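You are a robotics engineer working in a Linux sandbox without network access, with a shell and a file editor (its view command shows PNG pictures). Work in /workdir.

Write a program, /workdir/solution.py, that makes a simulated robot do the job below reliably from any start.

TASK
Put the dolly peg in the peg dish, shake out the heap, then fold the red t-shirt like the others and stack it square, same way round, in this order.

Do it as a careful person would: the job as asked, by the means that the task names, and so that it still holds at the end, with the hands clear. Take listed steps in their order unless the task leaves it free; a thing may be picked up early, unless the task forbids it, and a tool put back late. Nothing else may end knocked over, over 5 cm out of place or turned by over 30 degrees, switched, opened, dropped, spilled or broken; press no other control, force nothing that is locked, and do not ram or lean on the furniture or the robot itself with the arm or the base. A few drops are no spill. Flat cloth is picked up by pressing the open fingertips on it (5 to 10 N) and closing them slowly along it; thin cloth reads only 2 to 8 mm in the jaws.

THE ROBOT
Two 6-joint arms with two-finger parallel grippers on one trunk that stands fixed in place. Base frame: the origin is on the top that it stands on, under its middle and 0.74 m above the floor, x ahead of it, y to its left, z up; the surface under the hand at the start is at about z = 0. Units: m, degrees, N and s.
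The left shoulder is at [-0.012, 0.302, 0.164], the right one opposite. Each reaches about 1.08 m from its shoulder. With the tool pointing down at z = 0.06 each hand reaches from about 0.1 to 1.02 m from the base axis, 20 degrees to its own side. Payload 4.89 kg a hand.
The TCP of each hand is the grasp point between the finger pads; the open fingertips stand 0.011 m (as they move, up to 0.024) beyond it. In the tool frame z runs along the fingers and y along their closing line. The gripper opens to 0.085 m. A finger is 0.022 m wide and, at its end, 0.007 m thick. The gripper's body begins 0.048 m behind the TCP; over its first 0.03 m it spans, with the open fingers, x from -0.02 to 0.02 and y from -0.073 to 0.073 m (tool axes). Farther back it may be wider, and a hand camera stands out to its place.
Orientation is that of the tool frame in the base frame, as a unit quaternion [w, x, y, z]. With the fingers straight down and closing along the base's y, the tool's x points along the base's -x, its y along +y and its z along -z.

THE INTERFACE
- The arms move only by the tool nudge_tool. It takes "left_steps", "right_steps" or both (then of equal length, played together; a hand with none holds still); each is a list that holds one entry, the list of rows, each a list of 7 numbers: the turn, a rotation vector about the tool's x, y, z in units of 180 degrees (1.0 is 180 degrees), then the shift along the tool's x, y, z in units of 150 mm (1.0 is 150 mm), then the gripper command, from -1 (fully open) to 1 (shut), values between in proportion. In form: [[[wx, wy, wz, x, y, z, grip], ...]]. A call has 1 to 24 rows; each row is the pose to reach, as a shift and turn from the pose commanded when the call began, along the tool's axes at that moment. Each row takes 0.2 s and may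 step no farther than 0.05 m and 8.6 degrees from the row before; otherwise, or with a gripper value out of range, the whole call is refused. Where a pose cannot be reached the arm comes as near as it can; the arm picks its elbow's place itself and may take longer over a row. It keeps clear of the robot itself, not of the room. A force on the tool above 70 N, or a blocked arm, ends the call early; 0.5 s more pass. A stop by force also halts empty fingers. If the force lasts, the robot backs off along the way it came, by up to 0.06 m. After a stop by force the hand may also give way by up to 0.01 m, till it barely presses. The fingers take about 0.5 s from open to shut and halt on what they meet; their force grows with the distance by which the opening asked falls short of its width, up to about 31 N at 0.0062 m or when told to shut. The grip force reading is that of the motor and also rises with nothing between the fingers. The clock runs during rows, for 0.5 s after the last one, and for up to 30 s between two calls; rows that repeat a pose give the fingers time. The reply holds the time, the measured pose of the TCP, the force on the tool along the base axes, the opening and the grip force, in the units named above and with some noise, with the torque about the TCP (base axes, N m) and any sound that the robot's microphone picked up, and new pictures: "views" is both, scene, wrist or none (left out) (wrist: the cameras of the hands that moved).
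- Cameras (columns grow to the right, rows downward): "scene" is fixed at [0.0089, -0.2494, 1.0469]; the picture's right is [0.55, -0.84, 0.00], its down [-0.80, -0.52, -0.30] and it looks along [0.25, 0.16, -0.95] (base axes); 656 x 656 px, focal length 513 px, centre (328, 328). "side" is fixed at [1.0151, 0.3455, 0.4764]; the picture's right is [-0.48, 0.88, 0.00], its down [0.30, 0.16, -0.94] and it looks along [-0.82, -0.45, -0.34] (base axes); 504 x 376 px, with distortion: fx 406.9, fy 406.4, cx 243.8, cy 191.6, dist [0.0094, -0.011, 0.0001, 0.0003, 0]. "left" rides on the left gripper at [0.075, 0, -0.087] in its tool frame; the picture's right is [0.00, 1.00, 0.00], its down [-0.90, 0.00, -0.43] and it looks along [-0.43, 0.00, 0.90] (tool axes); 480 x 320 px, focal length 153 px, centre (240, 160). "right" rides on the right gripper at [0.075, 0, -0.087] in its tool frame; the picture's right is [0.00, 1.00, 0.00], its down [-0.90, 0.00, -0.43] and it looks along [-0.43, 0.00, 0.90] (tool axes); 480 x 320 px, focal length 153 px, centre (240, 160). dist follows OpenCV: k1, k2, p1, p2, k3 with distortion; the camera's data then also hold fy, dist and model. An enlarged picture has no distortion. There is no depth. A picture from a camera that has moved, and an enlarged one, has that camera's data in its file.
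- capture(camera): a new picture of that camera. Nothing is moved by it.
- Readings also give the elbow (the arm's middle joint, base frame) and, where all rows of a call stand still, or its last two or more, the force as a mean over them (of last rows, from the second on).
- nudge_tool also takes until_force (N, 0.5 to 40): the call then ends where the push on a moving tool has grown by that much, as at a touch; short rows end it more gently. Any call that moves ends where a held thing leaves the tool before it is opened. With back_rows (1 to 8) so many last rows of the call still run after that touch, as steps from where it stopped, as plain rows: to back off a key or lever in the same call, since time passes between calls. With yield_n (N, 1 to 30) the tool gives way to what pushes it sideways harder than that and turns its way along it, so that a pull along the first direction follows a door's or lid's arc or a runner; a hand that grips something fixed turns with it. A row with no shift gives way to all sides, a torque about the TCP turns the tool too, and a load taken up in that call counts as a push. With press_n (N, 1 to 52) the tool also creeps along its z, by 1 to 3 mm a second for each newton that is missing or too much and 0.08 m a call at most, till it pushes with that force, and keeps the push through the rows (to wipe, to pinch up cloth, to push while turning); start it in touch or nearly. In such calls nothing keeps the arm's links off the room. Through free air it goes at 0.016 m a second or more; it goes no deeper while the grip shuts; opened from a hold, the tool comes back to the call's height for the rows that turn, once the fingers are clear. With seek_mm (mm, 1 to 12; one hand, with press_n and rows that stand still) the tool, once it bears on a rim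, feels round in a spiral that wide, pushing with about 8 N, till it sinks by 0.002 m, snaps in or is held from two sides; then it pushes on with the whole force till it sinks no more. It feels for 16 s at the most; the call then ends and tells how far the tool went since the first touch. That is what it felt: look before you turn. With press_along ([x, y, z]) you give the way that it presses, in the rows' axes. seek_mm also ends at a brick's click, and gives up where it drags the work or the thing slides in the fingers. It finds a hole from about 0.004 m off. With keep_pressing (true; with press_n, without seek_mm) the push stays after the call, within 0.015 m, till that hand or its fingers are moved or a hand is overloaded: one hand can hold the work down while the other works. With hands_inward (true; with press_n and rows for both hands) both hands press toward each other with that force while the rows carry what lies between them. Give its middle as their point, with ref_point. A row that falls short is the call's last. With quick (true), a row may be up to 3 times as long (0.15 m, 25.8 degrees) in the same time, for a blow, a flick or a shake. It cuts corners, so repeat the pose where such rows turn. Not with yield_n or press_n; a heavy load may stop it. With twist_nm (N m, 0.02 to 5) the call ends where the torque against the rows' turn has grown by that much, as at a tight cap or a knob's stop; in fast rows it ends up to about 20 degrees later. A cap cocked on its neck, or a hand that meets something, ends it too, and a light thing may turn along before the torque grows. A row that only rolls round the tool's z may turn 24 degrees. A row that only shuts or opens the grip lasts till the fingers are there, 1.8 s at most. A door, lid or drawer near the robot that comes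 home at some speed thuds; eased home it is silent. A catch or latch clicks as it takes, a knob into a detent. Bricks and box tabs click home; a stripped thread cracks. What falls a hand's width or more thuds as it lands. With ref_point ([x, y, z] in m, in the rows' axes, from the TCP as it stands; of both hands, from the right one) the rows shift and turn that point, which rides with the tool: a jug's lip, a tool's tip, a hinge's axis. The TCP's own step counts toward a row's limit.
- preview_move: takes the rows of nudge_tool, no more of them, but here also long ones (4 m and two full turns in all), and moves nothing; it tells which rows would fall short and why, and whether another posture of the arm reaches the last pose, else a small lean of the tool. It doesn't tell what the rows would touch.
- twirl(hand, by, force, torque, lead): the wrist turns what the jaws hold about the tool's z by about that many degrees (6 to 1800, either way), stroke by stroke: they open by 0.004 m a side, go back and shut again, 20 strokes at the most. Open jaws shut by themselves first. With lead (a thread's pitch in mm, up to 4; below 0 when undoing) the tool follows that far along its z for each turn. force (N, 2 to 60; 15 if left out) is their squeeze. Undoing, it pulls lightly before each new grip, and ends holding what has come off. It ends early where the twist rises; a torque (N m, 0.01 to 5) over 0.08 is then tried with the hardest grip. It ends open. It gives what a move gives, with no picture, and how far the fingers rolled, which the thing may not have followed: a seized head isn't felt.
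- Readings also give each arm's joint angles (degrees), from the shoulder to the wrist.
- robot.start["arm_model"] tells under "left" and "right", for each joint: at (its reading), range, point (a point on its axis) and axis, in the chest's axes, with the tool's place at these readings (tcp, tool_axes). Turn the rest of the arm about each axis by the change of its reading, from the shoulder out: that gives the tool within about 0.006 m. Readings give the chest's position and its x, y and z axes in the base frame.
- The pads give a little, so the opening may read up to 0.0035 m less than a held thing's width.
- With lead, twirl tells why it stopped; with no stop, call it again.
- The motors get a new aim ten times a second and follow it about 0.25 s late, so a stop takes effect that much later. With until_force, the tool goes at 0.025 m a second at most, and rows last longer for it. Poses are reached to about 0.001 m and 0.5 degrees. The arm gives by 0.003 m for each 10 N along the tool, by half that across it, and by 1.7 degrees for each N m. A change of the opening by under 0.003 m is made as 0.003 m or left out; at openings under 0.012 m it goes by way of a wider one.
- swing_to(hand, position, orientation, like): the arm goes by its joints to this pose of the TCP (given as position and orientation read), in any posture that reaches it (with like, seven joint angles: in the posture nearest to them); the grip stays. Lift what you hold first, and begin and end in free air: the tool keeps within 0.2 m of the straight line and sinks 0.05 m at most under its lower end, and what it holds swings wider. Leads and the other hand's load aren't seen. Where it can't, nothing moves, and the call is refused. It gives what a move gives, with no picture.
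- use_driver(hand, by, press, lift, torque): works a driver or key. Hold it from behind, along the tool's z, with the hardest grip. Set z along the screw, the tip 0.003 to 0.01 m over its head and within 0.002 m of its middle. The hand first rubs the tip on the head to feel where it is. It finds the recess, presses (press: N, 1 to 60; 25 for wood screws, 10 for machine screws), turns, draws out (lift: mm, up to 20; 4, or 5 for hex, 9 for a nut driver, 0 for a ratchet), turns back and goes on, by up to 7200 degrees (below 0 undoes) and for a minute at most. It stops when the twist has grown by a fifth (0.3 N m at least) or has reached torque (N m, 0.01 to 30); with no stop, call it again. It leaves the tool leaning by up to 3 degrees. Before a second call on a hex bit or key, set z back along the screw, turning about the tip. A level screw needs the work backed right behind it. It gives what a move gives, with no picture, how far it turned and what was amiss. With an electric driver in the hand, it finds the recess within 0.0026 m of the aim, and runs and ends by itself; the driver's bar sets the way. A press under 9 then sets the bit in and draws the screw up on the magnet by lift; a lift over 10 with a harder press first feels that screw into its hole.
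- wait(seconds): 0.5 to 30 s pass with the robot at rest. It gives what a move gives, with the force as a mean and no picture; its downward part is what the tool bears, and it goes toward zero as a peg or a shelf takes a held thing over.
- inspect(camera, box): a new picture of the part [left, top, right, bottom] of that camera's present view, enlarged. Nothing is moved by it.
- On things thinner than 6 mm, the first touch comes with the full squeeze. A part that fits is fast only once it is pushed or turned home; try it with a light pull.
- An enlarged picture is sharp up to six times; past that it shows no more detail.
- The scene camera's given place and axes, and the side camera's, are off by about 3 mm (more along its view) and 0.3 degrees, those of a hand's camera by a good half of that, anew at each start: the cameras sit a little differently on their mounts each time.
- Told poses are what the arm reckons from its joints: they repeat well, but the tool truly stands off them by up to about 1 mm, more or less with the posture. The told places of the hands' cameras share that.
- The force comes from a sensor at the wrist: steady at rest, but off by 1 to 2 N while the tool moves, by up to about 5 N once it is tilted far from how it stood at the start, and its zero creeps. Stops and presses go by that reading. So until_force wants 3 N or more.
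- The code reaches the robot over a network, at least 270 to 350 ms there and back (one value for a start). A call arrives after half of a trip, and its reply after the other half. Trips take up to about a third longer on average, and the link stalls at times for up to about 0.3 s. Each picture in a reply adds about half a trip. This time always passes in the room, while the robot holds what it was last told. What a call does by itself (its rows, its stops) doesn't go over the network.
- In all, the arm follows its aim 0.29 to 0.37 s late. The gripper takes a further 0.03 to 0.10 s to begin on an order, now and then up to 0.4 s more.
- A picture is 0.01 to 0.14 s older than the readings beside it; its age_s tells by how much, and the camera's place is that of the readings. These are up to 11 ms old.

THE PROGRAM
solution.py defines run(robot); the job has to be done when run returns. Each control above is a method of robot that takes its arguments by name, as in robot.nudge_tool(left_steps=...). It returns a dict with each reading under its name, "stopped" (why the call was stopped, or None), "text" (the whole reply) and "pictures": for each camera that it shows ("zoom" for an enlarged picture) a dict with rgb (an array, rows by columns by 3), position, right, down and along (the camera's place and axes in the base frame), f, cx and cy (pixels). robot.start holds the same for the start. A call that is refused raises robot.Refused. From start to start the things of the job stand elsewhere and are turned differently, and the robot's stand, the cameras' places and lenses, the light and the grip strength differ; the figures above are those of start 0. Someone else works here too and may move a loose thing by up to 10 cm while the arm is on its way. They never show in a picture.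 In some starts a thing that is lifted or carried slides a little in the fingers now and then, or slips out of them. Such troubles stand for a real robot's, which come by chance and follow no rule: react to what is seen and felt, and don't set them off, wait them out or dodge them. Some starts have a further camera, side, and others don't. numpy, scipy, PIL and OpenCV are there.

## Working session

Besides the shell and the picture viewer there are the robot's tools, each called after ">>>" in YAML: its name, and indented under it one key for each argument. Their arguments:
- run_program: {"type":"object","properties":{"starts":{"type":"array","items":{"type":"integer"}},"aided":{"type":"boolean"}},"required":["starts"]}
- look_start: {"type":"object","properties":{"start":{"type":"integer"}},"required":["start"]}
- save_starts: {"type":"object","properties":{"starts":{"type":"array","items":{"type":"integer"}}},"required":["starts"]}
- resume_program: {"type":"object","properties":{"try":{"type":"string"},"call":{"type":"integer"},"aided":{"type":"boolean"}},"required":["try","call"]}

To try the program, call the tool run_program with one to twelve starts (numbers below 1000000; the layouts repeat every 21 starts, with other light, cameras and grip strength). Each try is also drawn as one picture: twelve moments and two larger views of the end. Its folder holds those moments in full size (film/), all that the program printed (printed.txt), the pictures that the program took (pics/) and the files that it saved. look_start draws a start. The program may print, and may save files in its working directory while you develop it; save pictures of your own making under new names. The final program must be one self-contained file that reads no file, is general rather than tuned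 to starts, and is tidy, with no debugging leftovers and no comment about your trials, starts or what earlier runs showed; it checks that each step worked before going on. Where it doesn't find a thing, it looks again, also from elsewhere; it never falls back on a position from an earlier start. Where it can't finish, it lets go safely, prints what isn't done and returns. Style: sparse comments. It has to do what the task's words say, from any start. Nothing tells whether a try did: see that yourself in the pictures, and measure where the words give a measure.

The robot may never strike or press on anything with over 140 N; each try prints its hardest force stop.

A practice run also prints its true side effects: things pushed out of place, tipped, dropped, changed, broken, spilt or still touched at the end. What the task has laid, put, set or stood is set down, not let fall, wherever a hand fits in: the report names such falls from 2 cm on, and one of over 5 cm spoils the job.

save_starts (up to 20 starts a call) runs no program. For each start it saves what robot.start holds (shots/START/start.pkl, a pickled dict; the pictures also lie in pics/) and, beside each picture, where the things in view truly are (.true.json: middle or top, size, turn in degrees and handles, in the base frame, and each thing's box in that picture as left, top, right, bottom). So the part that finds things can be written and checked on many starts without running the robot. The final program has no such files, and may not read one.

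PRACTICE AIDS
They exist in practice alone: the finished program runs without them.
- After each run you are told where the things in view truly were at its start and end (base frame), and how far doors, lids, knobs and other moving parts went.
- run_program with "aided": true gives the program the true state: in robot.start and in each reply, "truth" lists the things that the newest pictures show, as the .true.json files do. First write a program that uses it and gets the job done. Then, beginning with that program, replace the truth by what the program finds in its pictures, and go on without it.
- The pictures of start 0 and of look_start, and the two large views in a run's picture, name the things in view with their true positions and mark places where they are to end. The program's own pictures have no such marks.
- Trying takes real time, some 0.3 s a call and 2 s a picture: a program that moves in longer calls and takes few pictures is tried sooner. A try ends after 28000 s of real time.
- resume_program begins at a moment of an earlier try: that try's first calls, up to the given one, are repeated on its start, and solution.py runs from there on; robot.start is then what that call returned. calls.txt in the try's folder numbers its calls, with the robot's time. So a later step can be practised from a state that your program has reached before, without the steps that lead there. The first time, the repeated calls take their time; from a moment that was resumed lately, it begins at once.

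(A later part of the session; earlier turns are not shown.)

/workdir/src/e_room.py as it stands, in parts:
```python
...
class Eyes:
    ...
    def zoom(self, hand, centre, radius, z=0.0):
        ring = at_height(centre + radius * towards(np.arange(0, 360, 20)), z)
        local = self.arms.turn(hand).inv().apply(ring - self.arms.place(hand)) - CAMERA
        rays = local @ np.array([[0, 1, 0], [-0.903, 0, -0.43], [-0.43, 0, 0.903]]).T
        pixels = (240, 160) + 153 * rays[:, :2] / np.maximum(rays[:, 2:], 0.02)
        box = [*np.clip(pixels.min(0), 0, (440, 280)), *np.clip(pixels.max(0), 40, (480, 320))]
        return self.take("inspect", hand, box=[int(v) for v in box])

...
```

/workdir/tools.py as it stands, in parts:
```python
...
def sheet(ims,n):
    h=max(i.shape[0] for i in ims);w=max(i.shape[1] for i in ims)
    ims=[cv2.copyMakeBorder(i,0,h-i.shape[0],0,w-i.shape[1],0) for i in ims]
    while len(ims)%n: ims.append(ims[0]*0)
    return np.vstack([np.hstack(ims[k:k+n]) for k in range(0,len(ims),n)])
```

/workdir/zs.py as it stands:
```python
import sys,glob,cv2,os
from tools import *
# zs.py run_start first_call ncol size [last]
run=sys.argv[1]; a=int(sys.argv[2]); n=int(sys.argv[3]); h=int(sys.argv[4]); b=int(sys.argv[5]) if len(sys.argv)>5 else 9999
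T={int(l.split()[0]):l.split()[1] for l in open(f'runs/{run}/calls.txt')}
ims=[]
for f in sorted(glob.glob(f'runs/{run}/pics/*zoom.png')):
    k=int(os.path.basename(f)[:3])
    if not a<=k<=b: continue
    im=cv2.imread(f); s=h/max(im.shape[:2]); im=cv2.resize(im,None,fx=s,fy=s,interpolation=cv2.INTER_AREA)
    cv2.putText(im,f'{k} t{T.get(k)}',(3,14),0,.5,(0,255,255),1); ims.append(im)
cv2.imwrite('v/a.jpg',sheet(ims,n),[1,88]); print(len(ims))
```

View /workdir/v/b.jpg

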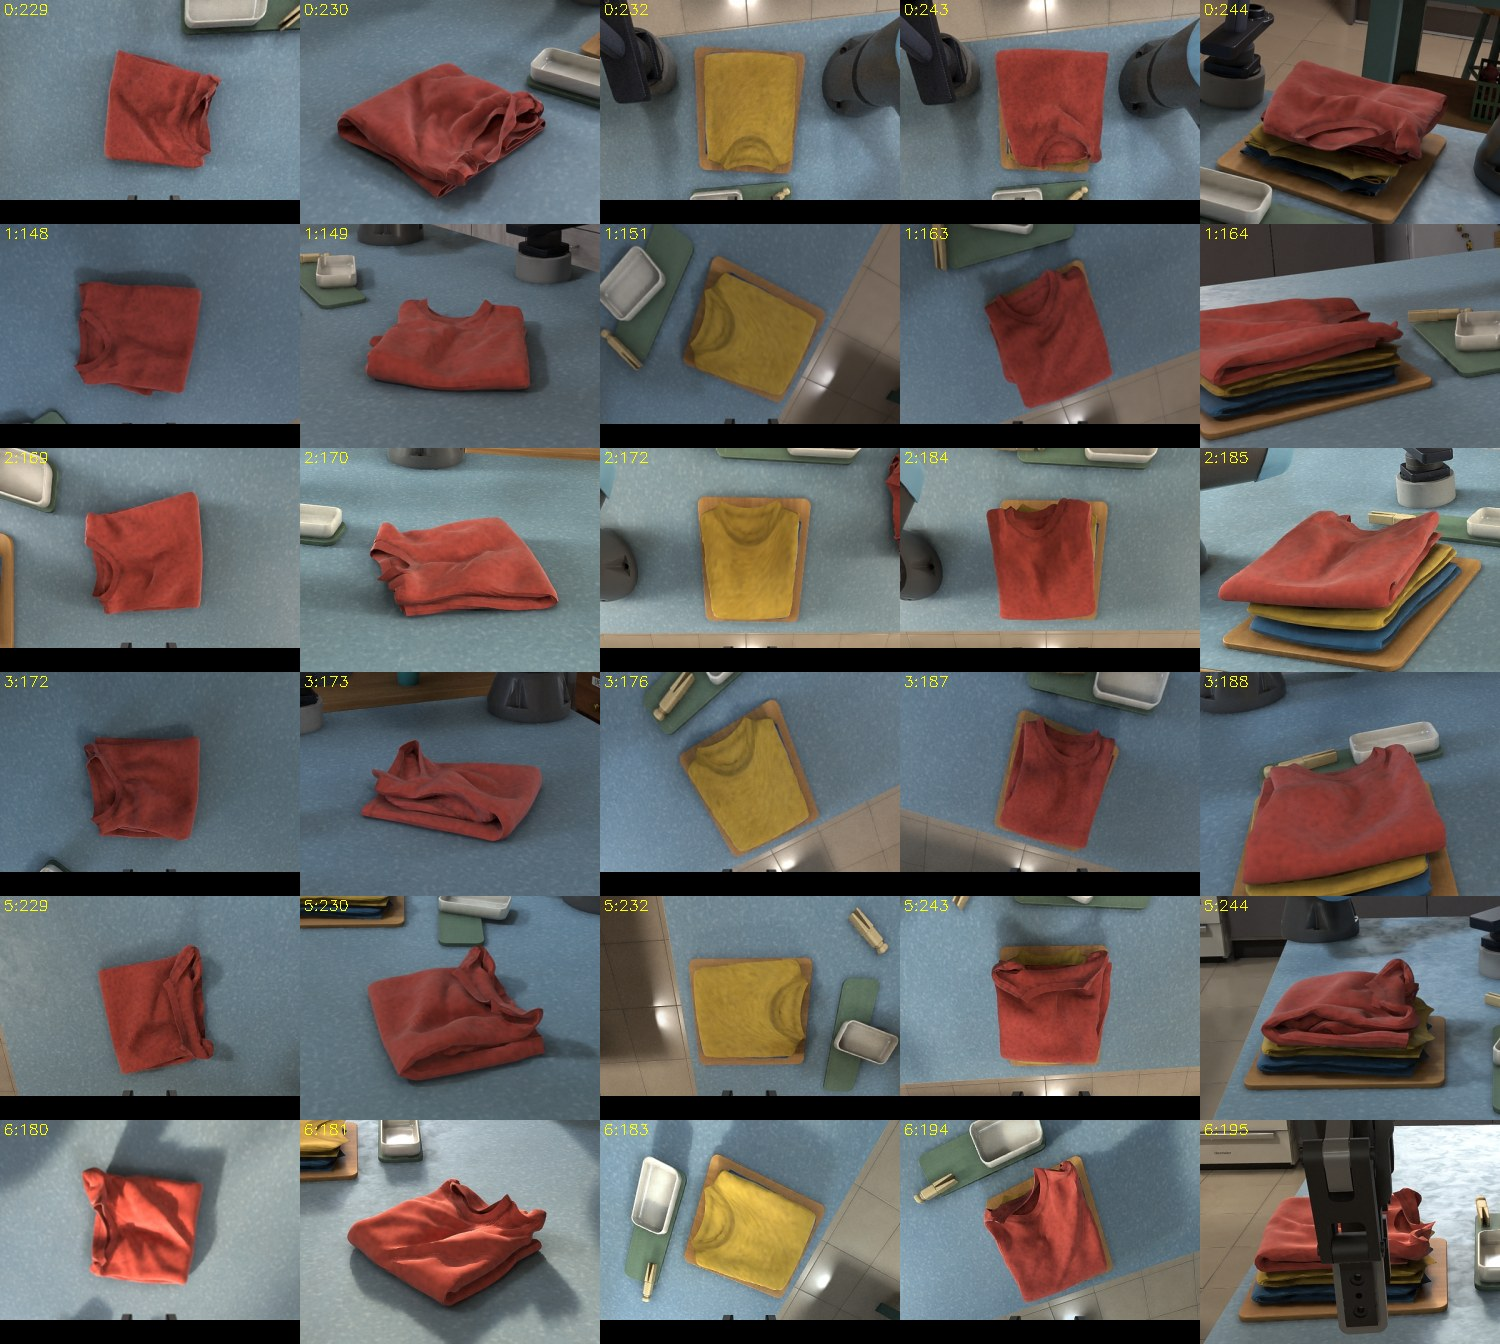

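View /workdir/v/a.jpg

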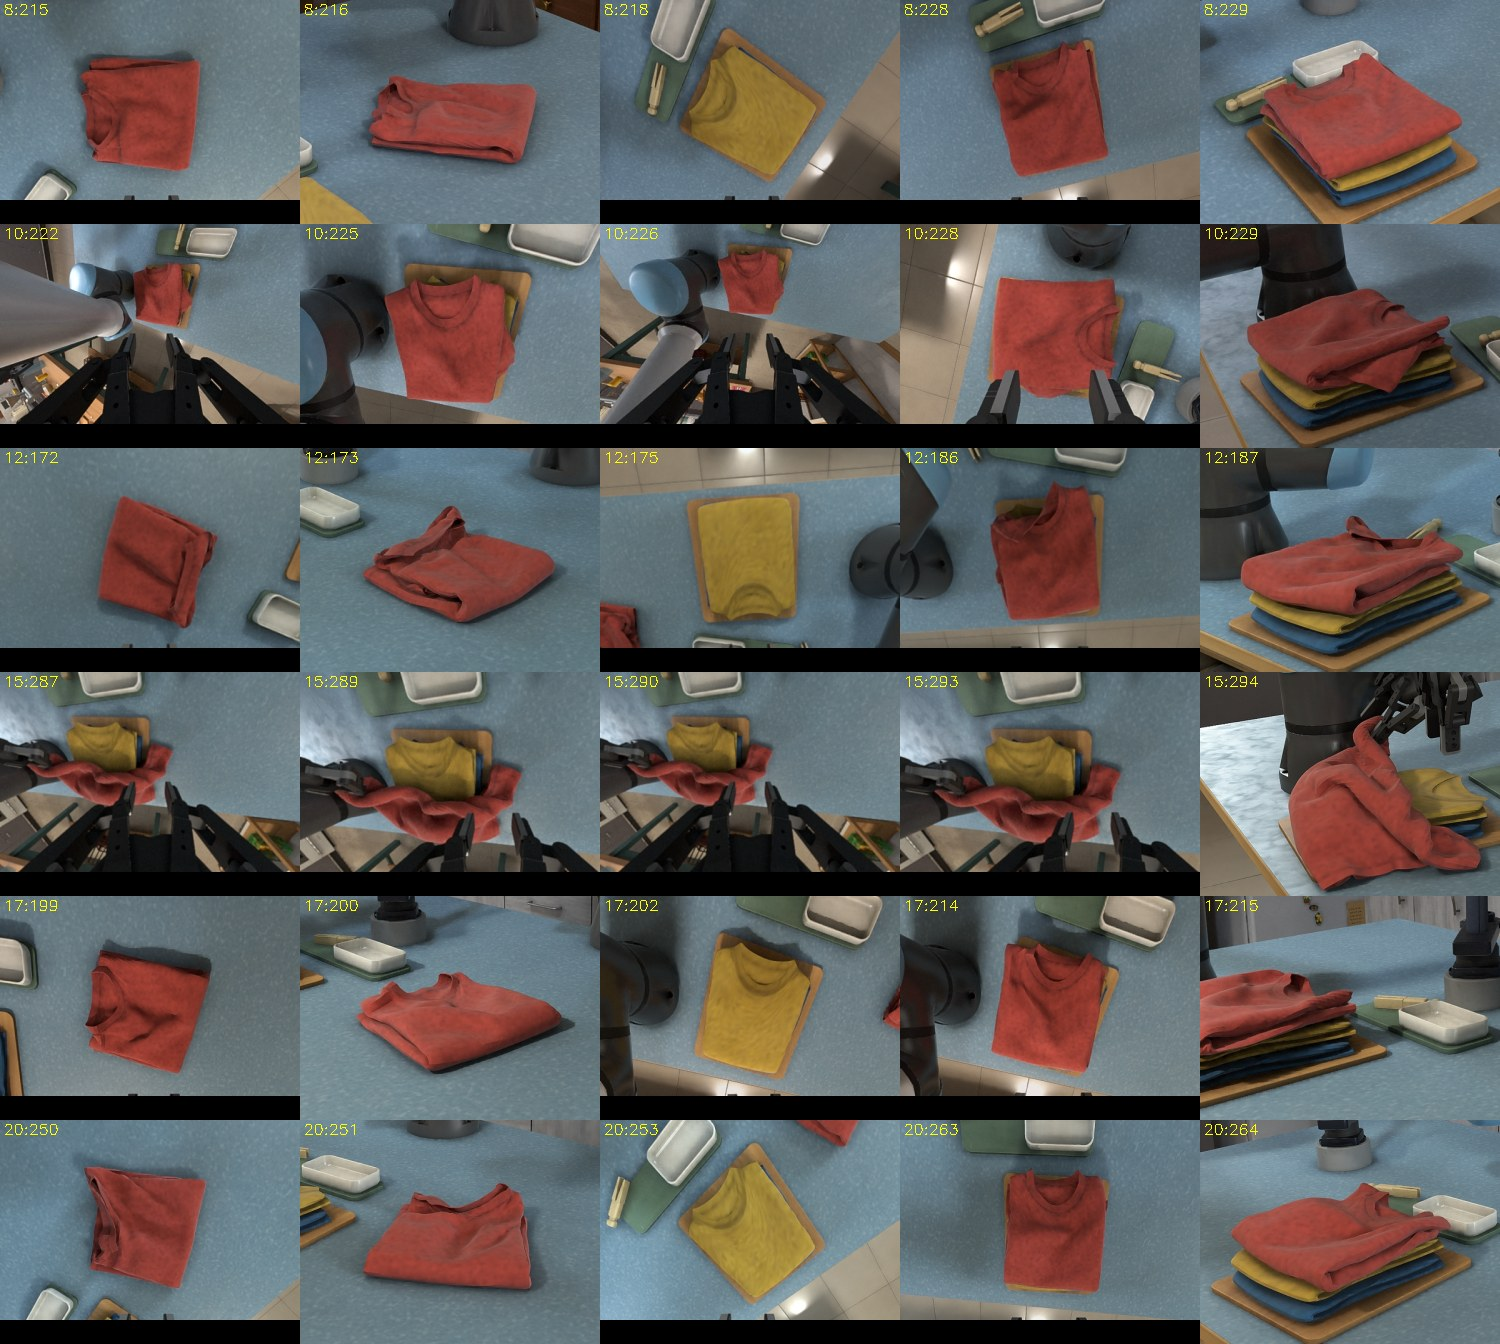

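```bash
cd /workdir && ls runs/018_start3 runs/018_start3/film && python3 - <<'E'
import glob,cv2,os
from tools import *
ims=[]
for s in (0,1,2,3,5,6,8,10,12,17,20):
    f=sorted(glob.glob(f'runs/018_start{s}/pics/*zoom.png'))[-1]
    im=cv2.imread(f); k=500/max(im.shape[:2]); im=cv2.resize(im,None,fx=k,fy=k,interpolation=cv2.INTER_AREA)
    cv2.putText(im,str(s),(3,14),0,.5,(0,255,255),1); ims.append(im)
cv2.imwrite('v/a.jpg',sheet(ims,3),[1,88])
E
for s in 0 1 2 3 5 6 8 10 12 17 20; do tail -3 runs/018_start$s/log.txt | grep see | cut -c1-150; done; tail -50 runs/018_start15/log.txt | cut -c1-260
```

```text
runs/018_start3:
calls.txt
film
film.png
log.txt
pics
printed.txt
solution.py
state.pkl

runs/018_start3/film:
00_0s.png
01_10s.png
02_47s.png
03_67s.png
04_94s.png
05_128s.png
06_166s.png
07_199s.png
08_247s.png
09_299s.png
10_375s.png
11_432s.png
see 633 [  0.108   0.199 176.602   0.217   0.2  ] 0.039 [(0.28, 0.099)]
see 400 [ 0.558 -0.21   1.699  0.226  0.214] 0.043 [(0.3, 0.088)]
see 448 [  0.281  -0.203 139.857   0.217   0.201] 0.039 [(0.27, 0.089)]
see 430 [ 0.598 -0.252  2.989  0.219  0.188] 0.037 [(0.26, 0.1)]
see 619 [ 0.394  0.046 42.284  0.216  0.2  ] 0.037 [(0.26, 0.103)]
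see 469 [ 0.599 -0.171  4.368  0.225  0.194] 0.038 [(0.27, 0.092)]
see 587 [  0.424  -0.213 179.842   0.219   0.201] 0.039 [(0.27, 0.089)]
see 547 [  0.207  -0.264 151.272   0.223   0.213] 0.038 [(0.29, 0.086)]
see 477 [  0.263  -0.223 140.597   0.231   0.198] 0.038 [(0.27, 0.098)]
see 552 [  0.218  -0.255 139.004   0.217   0.205] 0.039 [(0.28, 0.086)]
see 657 [  0.484   0.105 135.733   0.215   0.202] 0.038 [(0.27, 0.091)]
REACH [np.float64(0.194), np.float64(0.16)]
spread 1 kind 1 shown 12
   pinched {'left': ([0.491, 0.405, 0.002], [-21.0, 0.0, 0.0], 0.0032, 6.6)}
see 574 [ 0.473  0.219 43.534  0.424  0.366] 0.131 [(0.89, 0.022)]
SPREAD 1 1 0.194 -> 0.210 flat 0.09 fault 0.010
spread -1 kind 2 shown 7
   pinched {'left': ([0.709, 0.212, 0.003], [-74.0, 0.0, 0.0], 0.0029, 6.7)}
see 591 [ 0.483  0.219 44.654  0.432  0.369] 0.133 [(0.9, 0.021)]
SPREAD 2 -1 0.157 -> 0.158 flat 0.09 fault 0.008
spread 1 kind 3 shown 15
   pinched {'right': ([0.409, 0.388, 0.003], [61.0, 0.0, 0.0], 0.0043, 7.1)}
see 617 [ 0.461  0.237 47.238  0.425  0.388] 0.133 [(0.9, 0.022)]
SPREAD 3 1 0.212 -> 0.234 flat 0.09 fault 0.015
spread -1 kind 0 shown 6
   pinched {'left': ([0.705, 0.235, 0.003], [109.0, 0.0, 0.0], 0.0036, 7.1)}
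see 634 [ 0.476  0.243 46.403  0.431  0.389] 0.135 [(0.91, 0.02)]
SPREAD 0 -1 0.154 -> 0.158 flat 0.08 fault 0.007
   over 1 [0.068 0.063 0.062 0.137 0.116]
   grip sleeve [0.296 0.231]
   grip hem [0.025 0.159]
fold 1 ['sleeve', 'hem'] 3
   pinched {'left': ([0.398, 0.433, 0.002], [57.0, 0.0, 0.0], 0.004, 8.0), 'right': ([0.261, 0.188, 0.002], [46.0, 0.0, 0.0], 0.0025, 6.4)}
see 658 [ 0.519  0.195 45.258  0.437  0.249] 0.101 [(0.69, 0.029)]
   over 1 [ 0.002  0.003  0.002 -0.001  0.   ]
   over -1 [0.056 0.056 0.058 0.058 0.055]
   grip sleeve [0.288 0.152]
   grip hem [0.022 0.148]
fold -1 ['sleeve', 'hem'] 1
   pinched {'left': ([0.658, 0.17, 0.003], [45.0, 0.0, 0.0], 0.004, 6.1), 'right': ([0.47, -0.018, 0.002], [46.0, 0.0, 0.0], 0.0029, 6.2)}
see 678 [ 0.503  0.211 46.385  0.433  0.188] 0.076 [(0.53, 0.029)]
   over -1 [-0.     0.005  0.005  0.002 -0.001]
strip [[0.086, 0.087, 0.088, 0.087, 0.087], [-0.094, -0.099, -0.1, -0.096, -0.094]]
   costs [36. 33. 69. 52. 60. 66. 86. 86.]
halve [ 0.395 -0.011  0.132]
   pinched {'left': ([0.588, 0.385, 0.004], [-44.0, 4.0, -8.0], 0.005, 6.8), 'right': ([0.682, 0.296, 0.006], [136.0, 2.0, 15.0], 0.0025, 7.0)}
see 705 [  0.455   0.    112.753   0.328   0.176] 0.041 [(0.3, 0.077)]
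folded [0.453 0.001] 206 size [0.177 0.331] fill 0.70 collar 0.028
   pile [ 0.229 -0.248] 133 [0.217 0.178 0.913 0.057 0.015]
   costs [ 1656.   588.  1169.   102. 11397.  5884. 16795. 11336.]
stack [ 0.417 -0.014] 116 width 0.290 along 0.038
   pinched {'left': ([0.355, 0.115, 0.002], [26.0, 4.0, -9.0], 0.0061, 7.0), 'right': ([0.481, -0.143, 0.004], [26.0, -4.0, 9.0], 0.0065, 7.6)}
   STOP None ["right hand out of reach, approached as far as the arm can: row 13 (row 13: the arm would meet the robot's body; short by 0.008 m and 4.0 degrees)"] {'left': ([0.31, -0.12, 0.07, -46.76, -7.28, -6.85, 0.0], [0.32, -0.13, 0.08, -46.59, -7.53, -6.7
   STOP stopped in row 3 (right hand): the arm was blocked (arm near the robot's body); the commanded pose is now the measured one [] {'left': ([0.35, -0.1, 0.17, -46.59, -7.53, -6.75, 0.04], [0.32, -0.13, 0.08, -46.59, -7.53, -6.75, 0.04]), 'right': ([0.08, -
   STOP None ["right hand out of reach, approached as far as the arm can: row 1 (row 1: the arm would meet the robot's body; short by 0.02 m and 7.0 degrees)"] {'left': ([0.28, -0.28, 0.31, -30.79, -5.15, 3.07, 0.04], [0.32, -0.13, 0.11, -46.49, -7.42, -6.81, 
   STOP None ["right hand out of reach, approached as far as the arm can: row 1 (row 1: the arm would meet the robot's body; short by 0.057 m and 11.0 degrees)"] {'right': ([-0.08, -0.81, 0.3, -106.59, 0.0, 0.0, 0.04], [0.11, -0.33, 0.09, -46.7, 3.3, -42.01, 0
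   STOP None ["right hand out of reach, approached as far as the arm can: row 1 (row 1: the arm would meet the robot's body; short by 0.057 m and 11.0 degrees)"] {'right': ([-0.08, -0.81, 0.3, -106.7, 0.0, 0.0, 0.04], [0.11, -0.33, 0.09, -46.7, 3.3, -42.01, 0.
   STOP None ["right hand out of reach, approached as far as the arm can: row 1 (row 1: the arm would meet the robot's body; short by 0.057 m and 11.0 degrees)"] {'right': ([-0.08, -0.81, 0.3, -106.7, 0.0, 0.0, 0.04], [0.11, -0.33, 0.09, -46.7, 3.3, -42.01, 0.
see 748 [ 0.236 -0.295 50.343  0.427  0.175] 0.034 [(0.27, 0.116)]
folded [ 0.236 -0.295] 140 size [0.175 0.427] fill 0.46 collar 0.023
RESULT [-0.039  0.027] 7 [-0.052  0.239]
```

View /workdir/v/a.jpg

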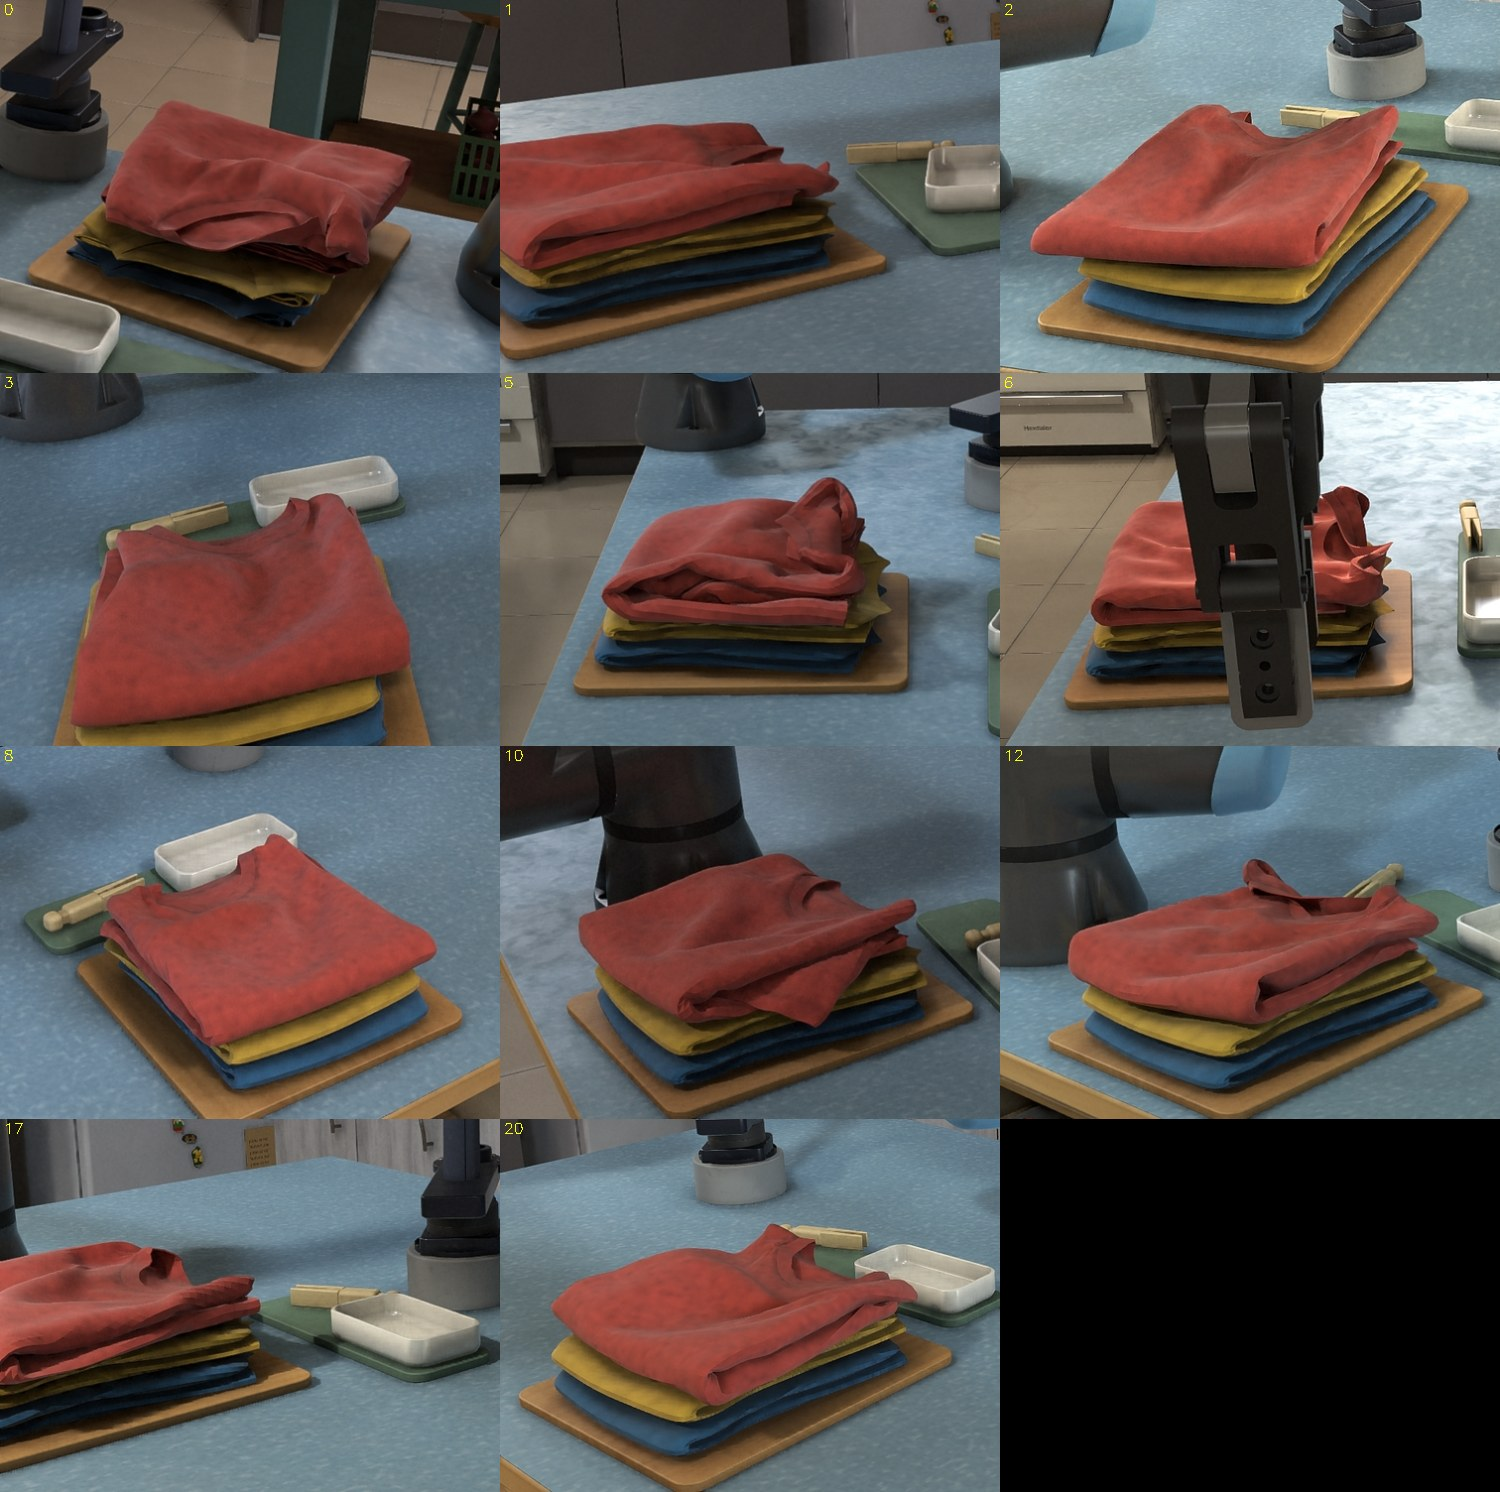

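```bash
cd /workdir && python3 zs.py 018_start15 240 4 380 275; tail -45 runs/018_start15/calls.txt | cut -c1-100 | head -30; cat src/b_arms.py
```

```text
8
206 655.3 s nudge_tool
207 657.7 s nudge_tool
208 658.0 s inspect
209 661.0 s nudge_tool
210 662.4 s nudge_tool
211 670.4 s nudge_tool
212 672.8 s nudge_tool
213 675.4 s nudge_tool
214 677.9 s nudge_tool
215 678.1 s inspect
216 682.1 s nudge_tool
217 683.5 s nudge_tool
218 685.5 s nudge_tool
219 689.7 s nudge_tool
220 694.7 s nudge_tool
221 697.4 s nudge_tool
222 700.4 s nudge_tool
223 702.2 s nudge_tool
224 702.5 s inspect
225 703.0 s inspect
226 705.2 s nudge_tool
227 705.5 s inspect
228 706.0 s inspect
229 709.4 s nudge_tool
230 709.7 s inspect
231 715.7 s nudge_tool
232 717.1 s nudge_tool
233 719.3 s nudge_tool
234 727.5 s nudge_tool
235 733.3 s nudge_tool
# ---------------------------------------------------------------- arms
# A pose is [x, y, z, yaw, lean x, lean y, opening] of the shut fingertips. At yaw 0 the jaws close
# along the base's y; the lean (degrees) is the way that the fingers point, off the vertical.

TIP = 0.0243
CAMERA = np.array([0.075, 0, -0.088 - TIP])
LEANS = np.vstack([[0, 0]] + [size * towards(np.arange(n) * 360 / n) for size, n in ((11, 6), (23, 12), (37, 14))])


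def pose(xy, z, yaw, opening=0.0, lean=(0, 0)):
    xy, lean = np.asarray(xy, float), np.asarray(lean, float)
    return np.stack(np.broadcast_arrays(xy[..., 0], xy[..., 1], z, yaw, lean[..., 0], lean[..., 1], opening), -1)


def changed(old, xy=None, z=None, yaw=None, opening=None, lean=None):
    new = np.array(old, float)
    for where, value in ((slice(0, 2), xy), (2, z), (3, yaw), (slice(4, 6), lean), (6, opening)):
        if value is not None:
            new[..., where] = value
    return new


def tool_turn(poses):
    poses = np.atleast_2d(poses)
    nil = np.zeros(len(poses))
    lean = Rotation.from_rotvec(np.c_[poses[:, 5], -poses[:, 4], nil], degrees=True)
    return lean * Rotation.from_rotvec(np.c_[nil, nil, poses[:, 3]], degrees=True) * Rotation.from_quat([0, 1, 0, 0])


def segment_gaps(a, b, c, d):
    u, v, w = b - a, d - c, a - c
    uu, uv, vv, uw, vw = (np.einsum("...i,...i", p, q) for p, q in ((u, u), (u, v), (v, v), (u, w), (v, w)))
    s = np.clip((uv * vw - vv * uw) / (uu * vv - uv ** 2 + 1e-12), 0, 1)
    t = np.clip((uv * s + vw) / (vv + 1e-12), 0, 1)
    s = np.clip((uv * t - uw) / (uu + 1e-12), 0, 1)
    return norm(w + s[..., None] * u - t[..., None] * v)


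def least_gap(one, other):
    """Between two sets of capsules, each given as (starts, ends, radii)."""
    (a, b, r), (c, d, s) = one, other
    gaps = segment_gaps(a[..., :, None, :], b[..., :, None, :], c[..., None, :, :], d[..., None, :, :])
    return (gaps - r[:, None] - s).min((-1, -2))


def some(capsules, which):
    return capsules[0][..., which, :], capsules[1][..., which, :], capsules[2][which]


def lack(value, least):
    return np.maximum(least - value, 0)


class Arm:
    """Reach and outline (capsules, from the base out to the hand's camera) of one arm."""
    RADII = np.array([0.075, 0.062, 0.052, 0.062, 0.044, 0.042, 0.042, 0.042, 0.022, 0.014, 0.022])
    MAST = (np.array([[0.03, 0, 0.03], [-0.04, 0, 0.1]]), np.array([[-0.04, 0, 0.1], [-0.04, 0, 1]]), np.array([0.04, 0.03]))
    NEAREST, FARTHEST = 0.21, 0.785

    def __init__(self, start, hand):
        model = start["arm_model"][hand]
        point = np.array(model["point"]) + start["chest position"]
        axis = np.array(model["axis"])
        self.side, self.base = SIDE[hand], point[0]
        flat = point - np.outer((point - self.base) @ axis[1], axis[1])
        wrist = point[5] + axis[5] * ((point[6] - point[5]) @ axis[5])
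        self.upper, self.fore = norm(flat[3] - flat[1]), norm(flat[4] - flat[3])
        self.offset, self.link = abs((wrist - self.base) @ axis[1]), norm(wrist - point[5])
        self.tool = norm(np.array(model["tcp"]) + start["chest position"] - wrist) + TIP

    def solve(self, poses):
        poses = np.atleast_2d(poses)
        axes = tool_turn(poses).as_matrix()
        wrist = poses[:, :3] - self.tool * axes[..., 2]
        out = (wrist - self.base)[:, :2]
        swing = heading(out) + self.side * np.degrees(np.arcsin(self.offset / np.maximum(norm(out), self.offset)))
        ahead = at_height(towards(swing), 0)
        inward = self.side * np.cross(ahead, UP)
        link = unit(self.side * np.cross(inward, axes[..., 2]))
        knuckle = wrist - self.link * link - self.offset * inward
        return dict(axes=axes, wrist=wrist, swing=swing, ahead=ahead, inward=inward, link=link, knuckle=knuckle,
                    span=norm(knuckle - self.base), radial=((knuckle - self.base) * ahead).sum(-1))

    def slack(self, poses):
        """By how much (m) the poses lie inside the arm's easy reach."""
        s = self.solve(poses)
        return np.minimum.reduce([self.FARTHEST - s["span"], s["span"] - self.NEAREST, s["radial"] - 0.13])

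    def leaned(self, poses, most=55):
        """The poses, leaned away from the base or toward it as little as reach asks."""
        poses = np.array(np.atleast_2d(poses), float)
        short = np.nonzero(self.slack(poses) < 0)[0]
        if len(short):
            far = self.solve(poses[short])["span"] > self.FARTHEST
            way = unit(poses[short, :2] - self.base[:2]) * np.where(far, 1, -1)[:, None]
            low, high = np.zeros(len(short)), lack((poses[short, 4:6] * way).sum(-1), most)
            for _ in range(8):
                trial = poses[short]
                trial[:, 4:6] += way * (low + high)[:, None] / 2
                good = self.slack(trial) >= 0
                low, high = np.where(good, low, (low + high) / 2), np.where(good, (low + high) / 2, high)
            poses[short, 4:6] += way * high[:, None]
        return poses

    def capsules(self, poses):
        poses = np.atleast_2d(poses)
        s = self.solve(poses)
        tip, inward, knuckle, wrist = poses[:, :3], s["inward"], s["knuckle"], s["wrist"]
        base = self.base + 0 * tip
        x, y, z = s["axes"].transpose(2, 0, 1)
        span = np.minimum(s["span"], self.upper + self.fore - 1e-4)
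        rise = np.arctan2(knuckle[:, 2] - base[:, 2], s["radial"])
        rise += np.arccos(np.clip((span ** 2 + self.upper ** 2 - self.fore ** 2) / (2 * span * self.upper), -1, 1))
        elbow = base + self.upper * (np.cos(rise)[:, None] * s["ahead"] + np.sin(rise)[:, None] * UP)
        jaws, pads = np.maximum(poses[:, 6:] / 2 + 0.01, 0.042) * y, poses[:, 6:] / 2 * y
        ends = [(base - 0.12 * UP, base), (base, base + 0.16 * inward), (base + 0.138 * inward, elbow + 0.138 * inward),
                (elbow + 0.16 * inward, elbow), (elbow, knuckle), (knuckle - 0.02 * inward, knuckle + self.offset * inward),
                (wrist - (self.link + 0.03) * s["link"], wrist), (wrist - 0.03 * z, tip - 0.134 * z),
                (tip - 0.079 * z - jaws, tip - 0.079 * z + jaws), (tip - 0.024 * z - pads, tip - 0.024 * z + pads),
                (tip - 0.144 * z, tip - 0.119 * z + 0.075 * x)]
        return (*np.array(ends).transpose(1, 2, 0, 3), self.RADII)

    def strain(self, poses, ground):
        """A penalty for poses out of reach, wound up, or near the table, the mast or the arm's own base."""
        poses = np.atleast_2d(poses)
        body = self.capsules(poses)
        a, b, radii = some(body, [5, 6, 7, 8, 10])
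        height = np.minimum(*[p[..., 2] - ground(p[..., :2]) for p in (a, b)]) - radii
        mast = least_gap(some(body, slice(2, None)), self.MAST)
        own = least_gap(some(body, slice(7, None)), some(body, slice(0, 3)))
        twist = np.abs(poses[:, 3] - self.solve(poses)["swing"])
        return (4000 * (lack(self.slack(poses), -0.002) + lack(height.min(-1), 0.01)) + 6 * lack(152, twist)
                + 2000 * (lack(mast, 0.03) + lack(own, 0.045)))

    def yaw_near(self, xy, yaw, period=360):
        """The equal of a yaw that winds the wrist least."""
        easy = self.solve(pose(xy, 0.1, 0))["swing"].reshape(np.shape(xy)[:-1])
        return easy + wrap(yaw - easy, period)


class Arms:
    """Plans and plays runs of poses on both arms and keeps track of what was commanded."""
    MARGIN = 0.04

    def __init__(self, robot):
        self.robot, self.now = robot, dict(robot.start)
        self.arm = {h: Arm(robot.start, h) for h in HANDS}
        self.sent = {h: pose((0, 0), 0, 0, min(self.opening(h), WIDE)) for h in HANDS}
        self.ground = lambda xy: 0 * xy[..., 0]
        for h in HANDS:
            self.reread(h)

    def call(self, name, **arguments):
        reply = getattr(self.robot, name)(**arguments)
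        self.now.update(reply)
        return reply

    def turn(self, hand):
        return Rotation.from_quat(np.roll(self.now[hand + "_orientation"], -1))

    def place(self, hand):
        return self.now[hand + "_position"] + self.turn(hand).apply(TIP * UP)

    def opening(self, hand):
        return self.now[hand + "_opening"]

    def reread(self, hand):
        z, place = self.turn(hand).apply(UP), self.place(hand)
        lean = unit(z[:2]) * np.degrees(np.arccos(np.clip(-z[2], -1, 1)))
        upright = Rotation.from_rotvec([-lean[1], lean[0], 0], degrees=True) * self.turn(hand)
        yaw = self.arm[hand].yaw_near(place[:2], heading(upright.apply([-1, 0, 0])))
        self.sent[hand] = pose(place, place[2], yaw, self.sent[hand][6], lean)

    def body(self, hand, poses=None):
        return self.arm[hand].capsules(self.sent[hand] if poses is None else poses)

    def clearance(self, poses):
        return least_gap(*[self.body(h, poses.get(h)) for h in HANDS])

    def awkward(self, hand, wanted, taken):
        """The cost of taking one pose for another; near the table a lean along the jaws costs most."""
        extra = taken[:, 4:6] - wanted[:, 4:6]
        askew = np.abs((extra * towards(taken[:, 3] + 90)).sum(-1))
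        low = wanted[:, 2] < 0.012
        return (0.2 + 0.4 * low) * norm(extra) + 1.2 * low * askew + self.arm[hand].strain(taken, self.ground)

    def leanings(self, hand, wanted):
        """A pose with every spare lean, and their costs."""
        taken = self.arm[hand].leaned(changed([wanted] * len(LEANS), lean=wanted[4:6] + LEANS))
        return taken, self.awkward(hand, wanted[None], taken)

    def choices(self, wanted):
        """The leanings of both hands, and the cost of each pair of them."""
        taken, cost = zip(*[self.leanings(h, wanted[h]) if h in wanted else (self.sent[h][None], np.zeros(1)) for h in HANDS])
        taken = dict(zip(HANDS, taken))
        (a, b, radii), right = (self.body(h, taken[h]) for h in HANDS)
        gap = least_gap((a[:, None], b[:, None], radii), right)
        return taken, cost[0][:, None] + cost[1] + 2000 * lack(gap, self.MARGIN)

    def plain_cost(self, ways):
        taken = {h: self.arm[h].leaned(w) for h, w in ways.items()}
        strain = sum(self.arm[h].strain(t, self.ground) for h, t in taken.items())
        return taken, strain + 2000 * lack(self.clearance(taken), self.MARGIN)

    def eased(self, ways):
        """The ways, with the leans that keep the arms clear of each other and of the room."""
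        ways = self.track(ways, 0.12, 40)
        taken, cost = self.plain_cost(ways)
        if cost.max() < 1:
            return taken
        last, total, trail = {h: self.sent[h][None] for h in HANDS}, np.zeros((1, 1)), []
        for wanted in zip(*ways.values()):
            taken, cost = self.choices(dict(zip(ways, wanted)))
            left, right = (norm(last[h][:, None, 4:6] - taken[h][:, 4:6]) ** 2 / 60 for h in HANDS)
            by_left = total[:, None, :] + left[:, :, None]
            by_both = by_left.min(0)[:, :, None] + right
            trail.append((taken, by_left.argmin(0), by_both.argmin(1)))
            last, total = taken, by_both.min(1) + cost
        i, j = np.unravel_index(total.argmin(), total.shape)
        best = {h: [] for h in HANDS}
        for taken, left, right in trail[::-1]:
            best["left"].append(taken["left"][i])
            best["right"].append(taken["right"][j])
            i, j = left[i, right[i, j]], right[i, j]
        return {h: np.array(best[h][::-1]) for h in ways}

    def track(self, ways, step=0.048, turn=8.2):
        """Rows (as poses) through the waypoints; all hands pass their n-th waypoints together."""
        last, rows = self.sent, {h: [] for h in ways}
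        for goals in zip(*ways.values()):
            goals = dict(zip(ways, goals))
            count = int(np.ceil(max(max(norm(goal[:3] - last[h][:3]) / step, norm(goal[3:6] - last[h][3:6]) / turn, 1)
                                    for h, goal in goals.items())))
            for h, goal in goals.items():
                rows[h] += list(np.linspace(last[h], goal, count + 1)[1:])
            last = goals
        return {h: np.array(r) for h, r in rows.items()}

    def play(self, track, **options):
        """Sends the rows; returns whether all of them ran."""
        track = {h: self.arm[h].leaned(t) for h, t in track.items()}
        limit = (0.149, 25.5) if options.get("quick") else (0.0495, 8.5)
        while True:
            before, over = {h: np.vstack([self.sent[h], t[:-1]]) for h, t in track.items()}, False
            for h, t in track.items():
                was, will = tool_turn(before[h]), tool_turn(t)
                shift = t[:, :3] - before[h][:, :3] - will.apply(TIP * UP) + was.apply(TIP * UP)
                over = over | (norm(shift) > limit[0]) | (np.degrees((was.inv() * will).magnitude()) > limit[1])
            if not over.any():
                break
            track = {h: np.insert(t, np.nonzero(over)[0], ((t + before[h]) / 2)[over], 0) for h, t in track.items()}
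        row = 0
        while row < len(over):
            count = min(24, len(over) - row)
            for h, t in track.items():
                wound = np.nonzero(norm(t[row:row + count, 3:6] - self.sent[h][3:6]) > 150)[0]
                count = min([count, *wound])
            if not self.send({h: t[row:row + count] for h, t in track.items()}, options):
                return False
            row += count
        return True

    def send(self, rows, options):
        steps = {}
        for h, t in rows.items():
            back = tool_turn(self.sent[h])[0].inv()
            turn = back * tool_turn(t)
            shift = back.apply(t[:, :3] - self.sent[h][:3]) - turn.apply(TIP * UP) + TIP * UP
            grip = np.clip(1 - 2 * t[:, 6] / WIDE, -1, 1)
            steps[h + "_steps"] = [np.c_[turn.as_rotvec() / np.pi, shift / 0.15, grip].tolist()]
        reply = self.call("nudge_tool", **steps, **options)
        done = not reply["stopped"] and all(norm(self.place(h) - t[-1, :3]) < 0.1 if "press_n" in options
                                            else norm(self.place(h) - t[-1, :3]) < 0.025 for h, t in rows.items())
        short = "out of reach" in reply["text"]
        for h, t in rows.items():
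            steady = np.ptp(np.vstack([self.sent[h], t])[:, 3:6], axis=0).max() < 0.01
            opening = t[-1, 6] if done or np.ptp(t[:, 6]) == 0 else self.sent[h][6]
            self.sent[h] = changed(t[-1], opening=opening)
            if short or not (done or steady):
                self.reread(h)
            elif not done or "press_n" in options:
                self.sent[h][:3] = self.place(h)
        if short or not done and 'until_force' not in options: log('   STOP', reply['stopped'], [l for l in reply['text'].split('\n') if 'reach' in l or 'clear' in l or 'short' in l], {h: (t[-1].round(2).tolist(), self.sent[h].round(2).tolist()) for h, t in rows.items()}, 'gap %.3f' % self.clearance({})[0])  #DBG
        return done

    def run(self, ways, step=0.048, rest=0, **options):
        track = self.track(ways, step, 20 if options.get("quick") else 8.2)
        return self.play({h: np.vstack([t] + [t[-1]] * rest) for h, t in track.items()}, **options)

    def go(self, ways, step=0.048, rest=0):
        return self.run(self.eased(ways), step, rest)

    def arc(self, hand, goal):
        """Waypoints that rise and swing round the arm's base to the goal."""
        base, now = self.arm[hand].base[:2], self.sent[hand]
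        way = np.linspace(now, goal, 4)
        ends = np.array([now[:2], goal[:2]]) - base
        way[:, :2] = base + np.linspace(*norm(ends), 4)[:, None] * towards(np.linspace(*heading(ends), 4))
        way[:3, 2] = np.maximum(way[:3, 2], 0.15)
        way[1:, 6] = goal[6]
        return way

    def park(self, hand, busy, sight):
        """A pose for an idle hand, clear of the other's poses, of what hangs from them and of lines of sight."""
        arm, other = self.arm[hand], self.arm[OTHER[hand]]
        xy = arm.base[:2] + 0.42 * towards(arm.side * np.array([10, 35, 60, 85, 110]))
        parks = np.vstack([changed(self.sent[hand], z=max(self.sent[hand][2], 0.25)),
                           pose(xy, 0.3, arm.yaw_near(xy, self.sent[hand][3], 60), self.sent[hand][6])])
        a, b, radii = arm.capsules(parks)
        busy = other.leaned(np.vstack([busy, changed(busy, z=0.1)]))
        gap = least_gap((a[:, None], b[:, None], radii), other.capsules(busy)).min(1)
        hiding = lack(least_gap(some((a, b, radii), slice(1, None)), sight), 0.04) if sight else 0
        return parks[np.argmin(2 * lack(gap, 0.1) + hiding + 0.001 * np.arange(len(parks)))]

    def untangle(self):
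        """Draws both hands up and back toward their own sides."""
        goals = {h: changed(p, p[:2] + 0.12 * unit(self.arm[h].base[:2] + (0.3, 0) - p[:2]), max(p[2], 0.2)) for h, p in self.sent.items()}
        self.go({h: [changed(self.sent[h], z=goal[2]), goal] for h, goal in goals.items()})

    def fly(self, goals, busy=(), sight=None, rest=0):
        """Brings free hands to their goals, together or in turn; a hand without a goal makes room."""
        goals = dict(goals)
        for h in set(HANDS) - set(goals):
            goals[h] = self.park(h, np.vstack([goals[OTHER[h]], *busy]), sight)
        for _ in range(4):
            ways = {h: self.arc(h, goals[h]) for h in HANDS}
            orders = [ways] + [{h: np.vstack([ways[h], [goals[h]] * 3]), OTHER[h]: ways[OTHER[h]][[0, 0, 0, 0, 1, 2, 3]]}
                               for h in HANDS]
            costs = [self.plain_cost(self.track(order, 0.1, 40))[1].max() + 10 * bool(k) for k, order in enumerate(orders)]
            for k in np.argsort(costs):
                ways = self.eased(orders[k])
                if self.clearance(self.track(ways)).min() > min(0.015, self.clearance({})[0] - 0.003):
                    return self.run(ways, 0.1, rest, quick=True)
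            log('   UNTANGLE', {h: (self.sent[h].round(2).tolist(), goals[h].round(2).tolist()) for h in HANDS})  #DBG
            self.untangle()
        return False
```

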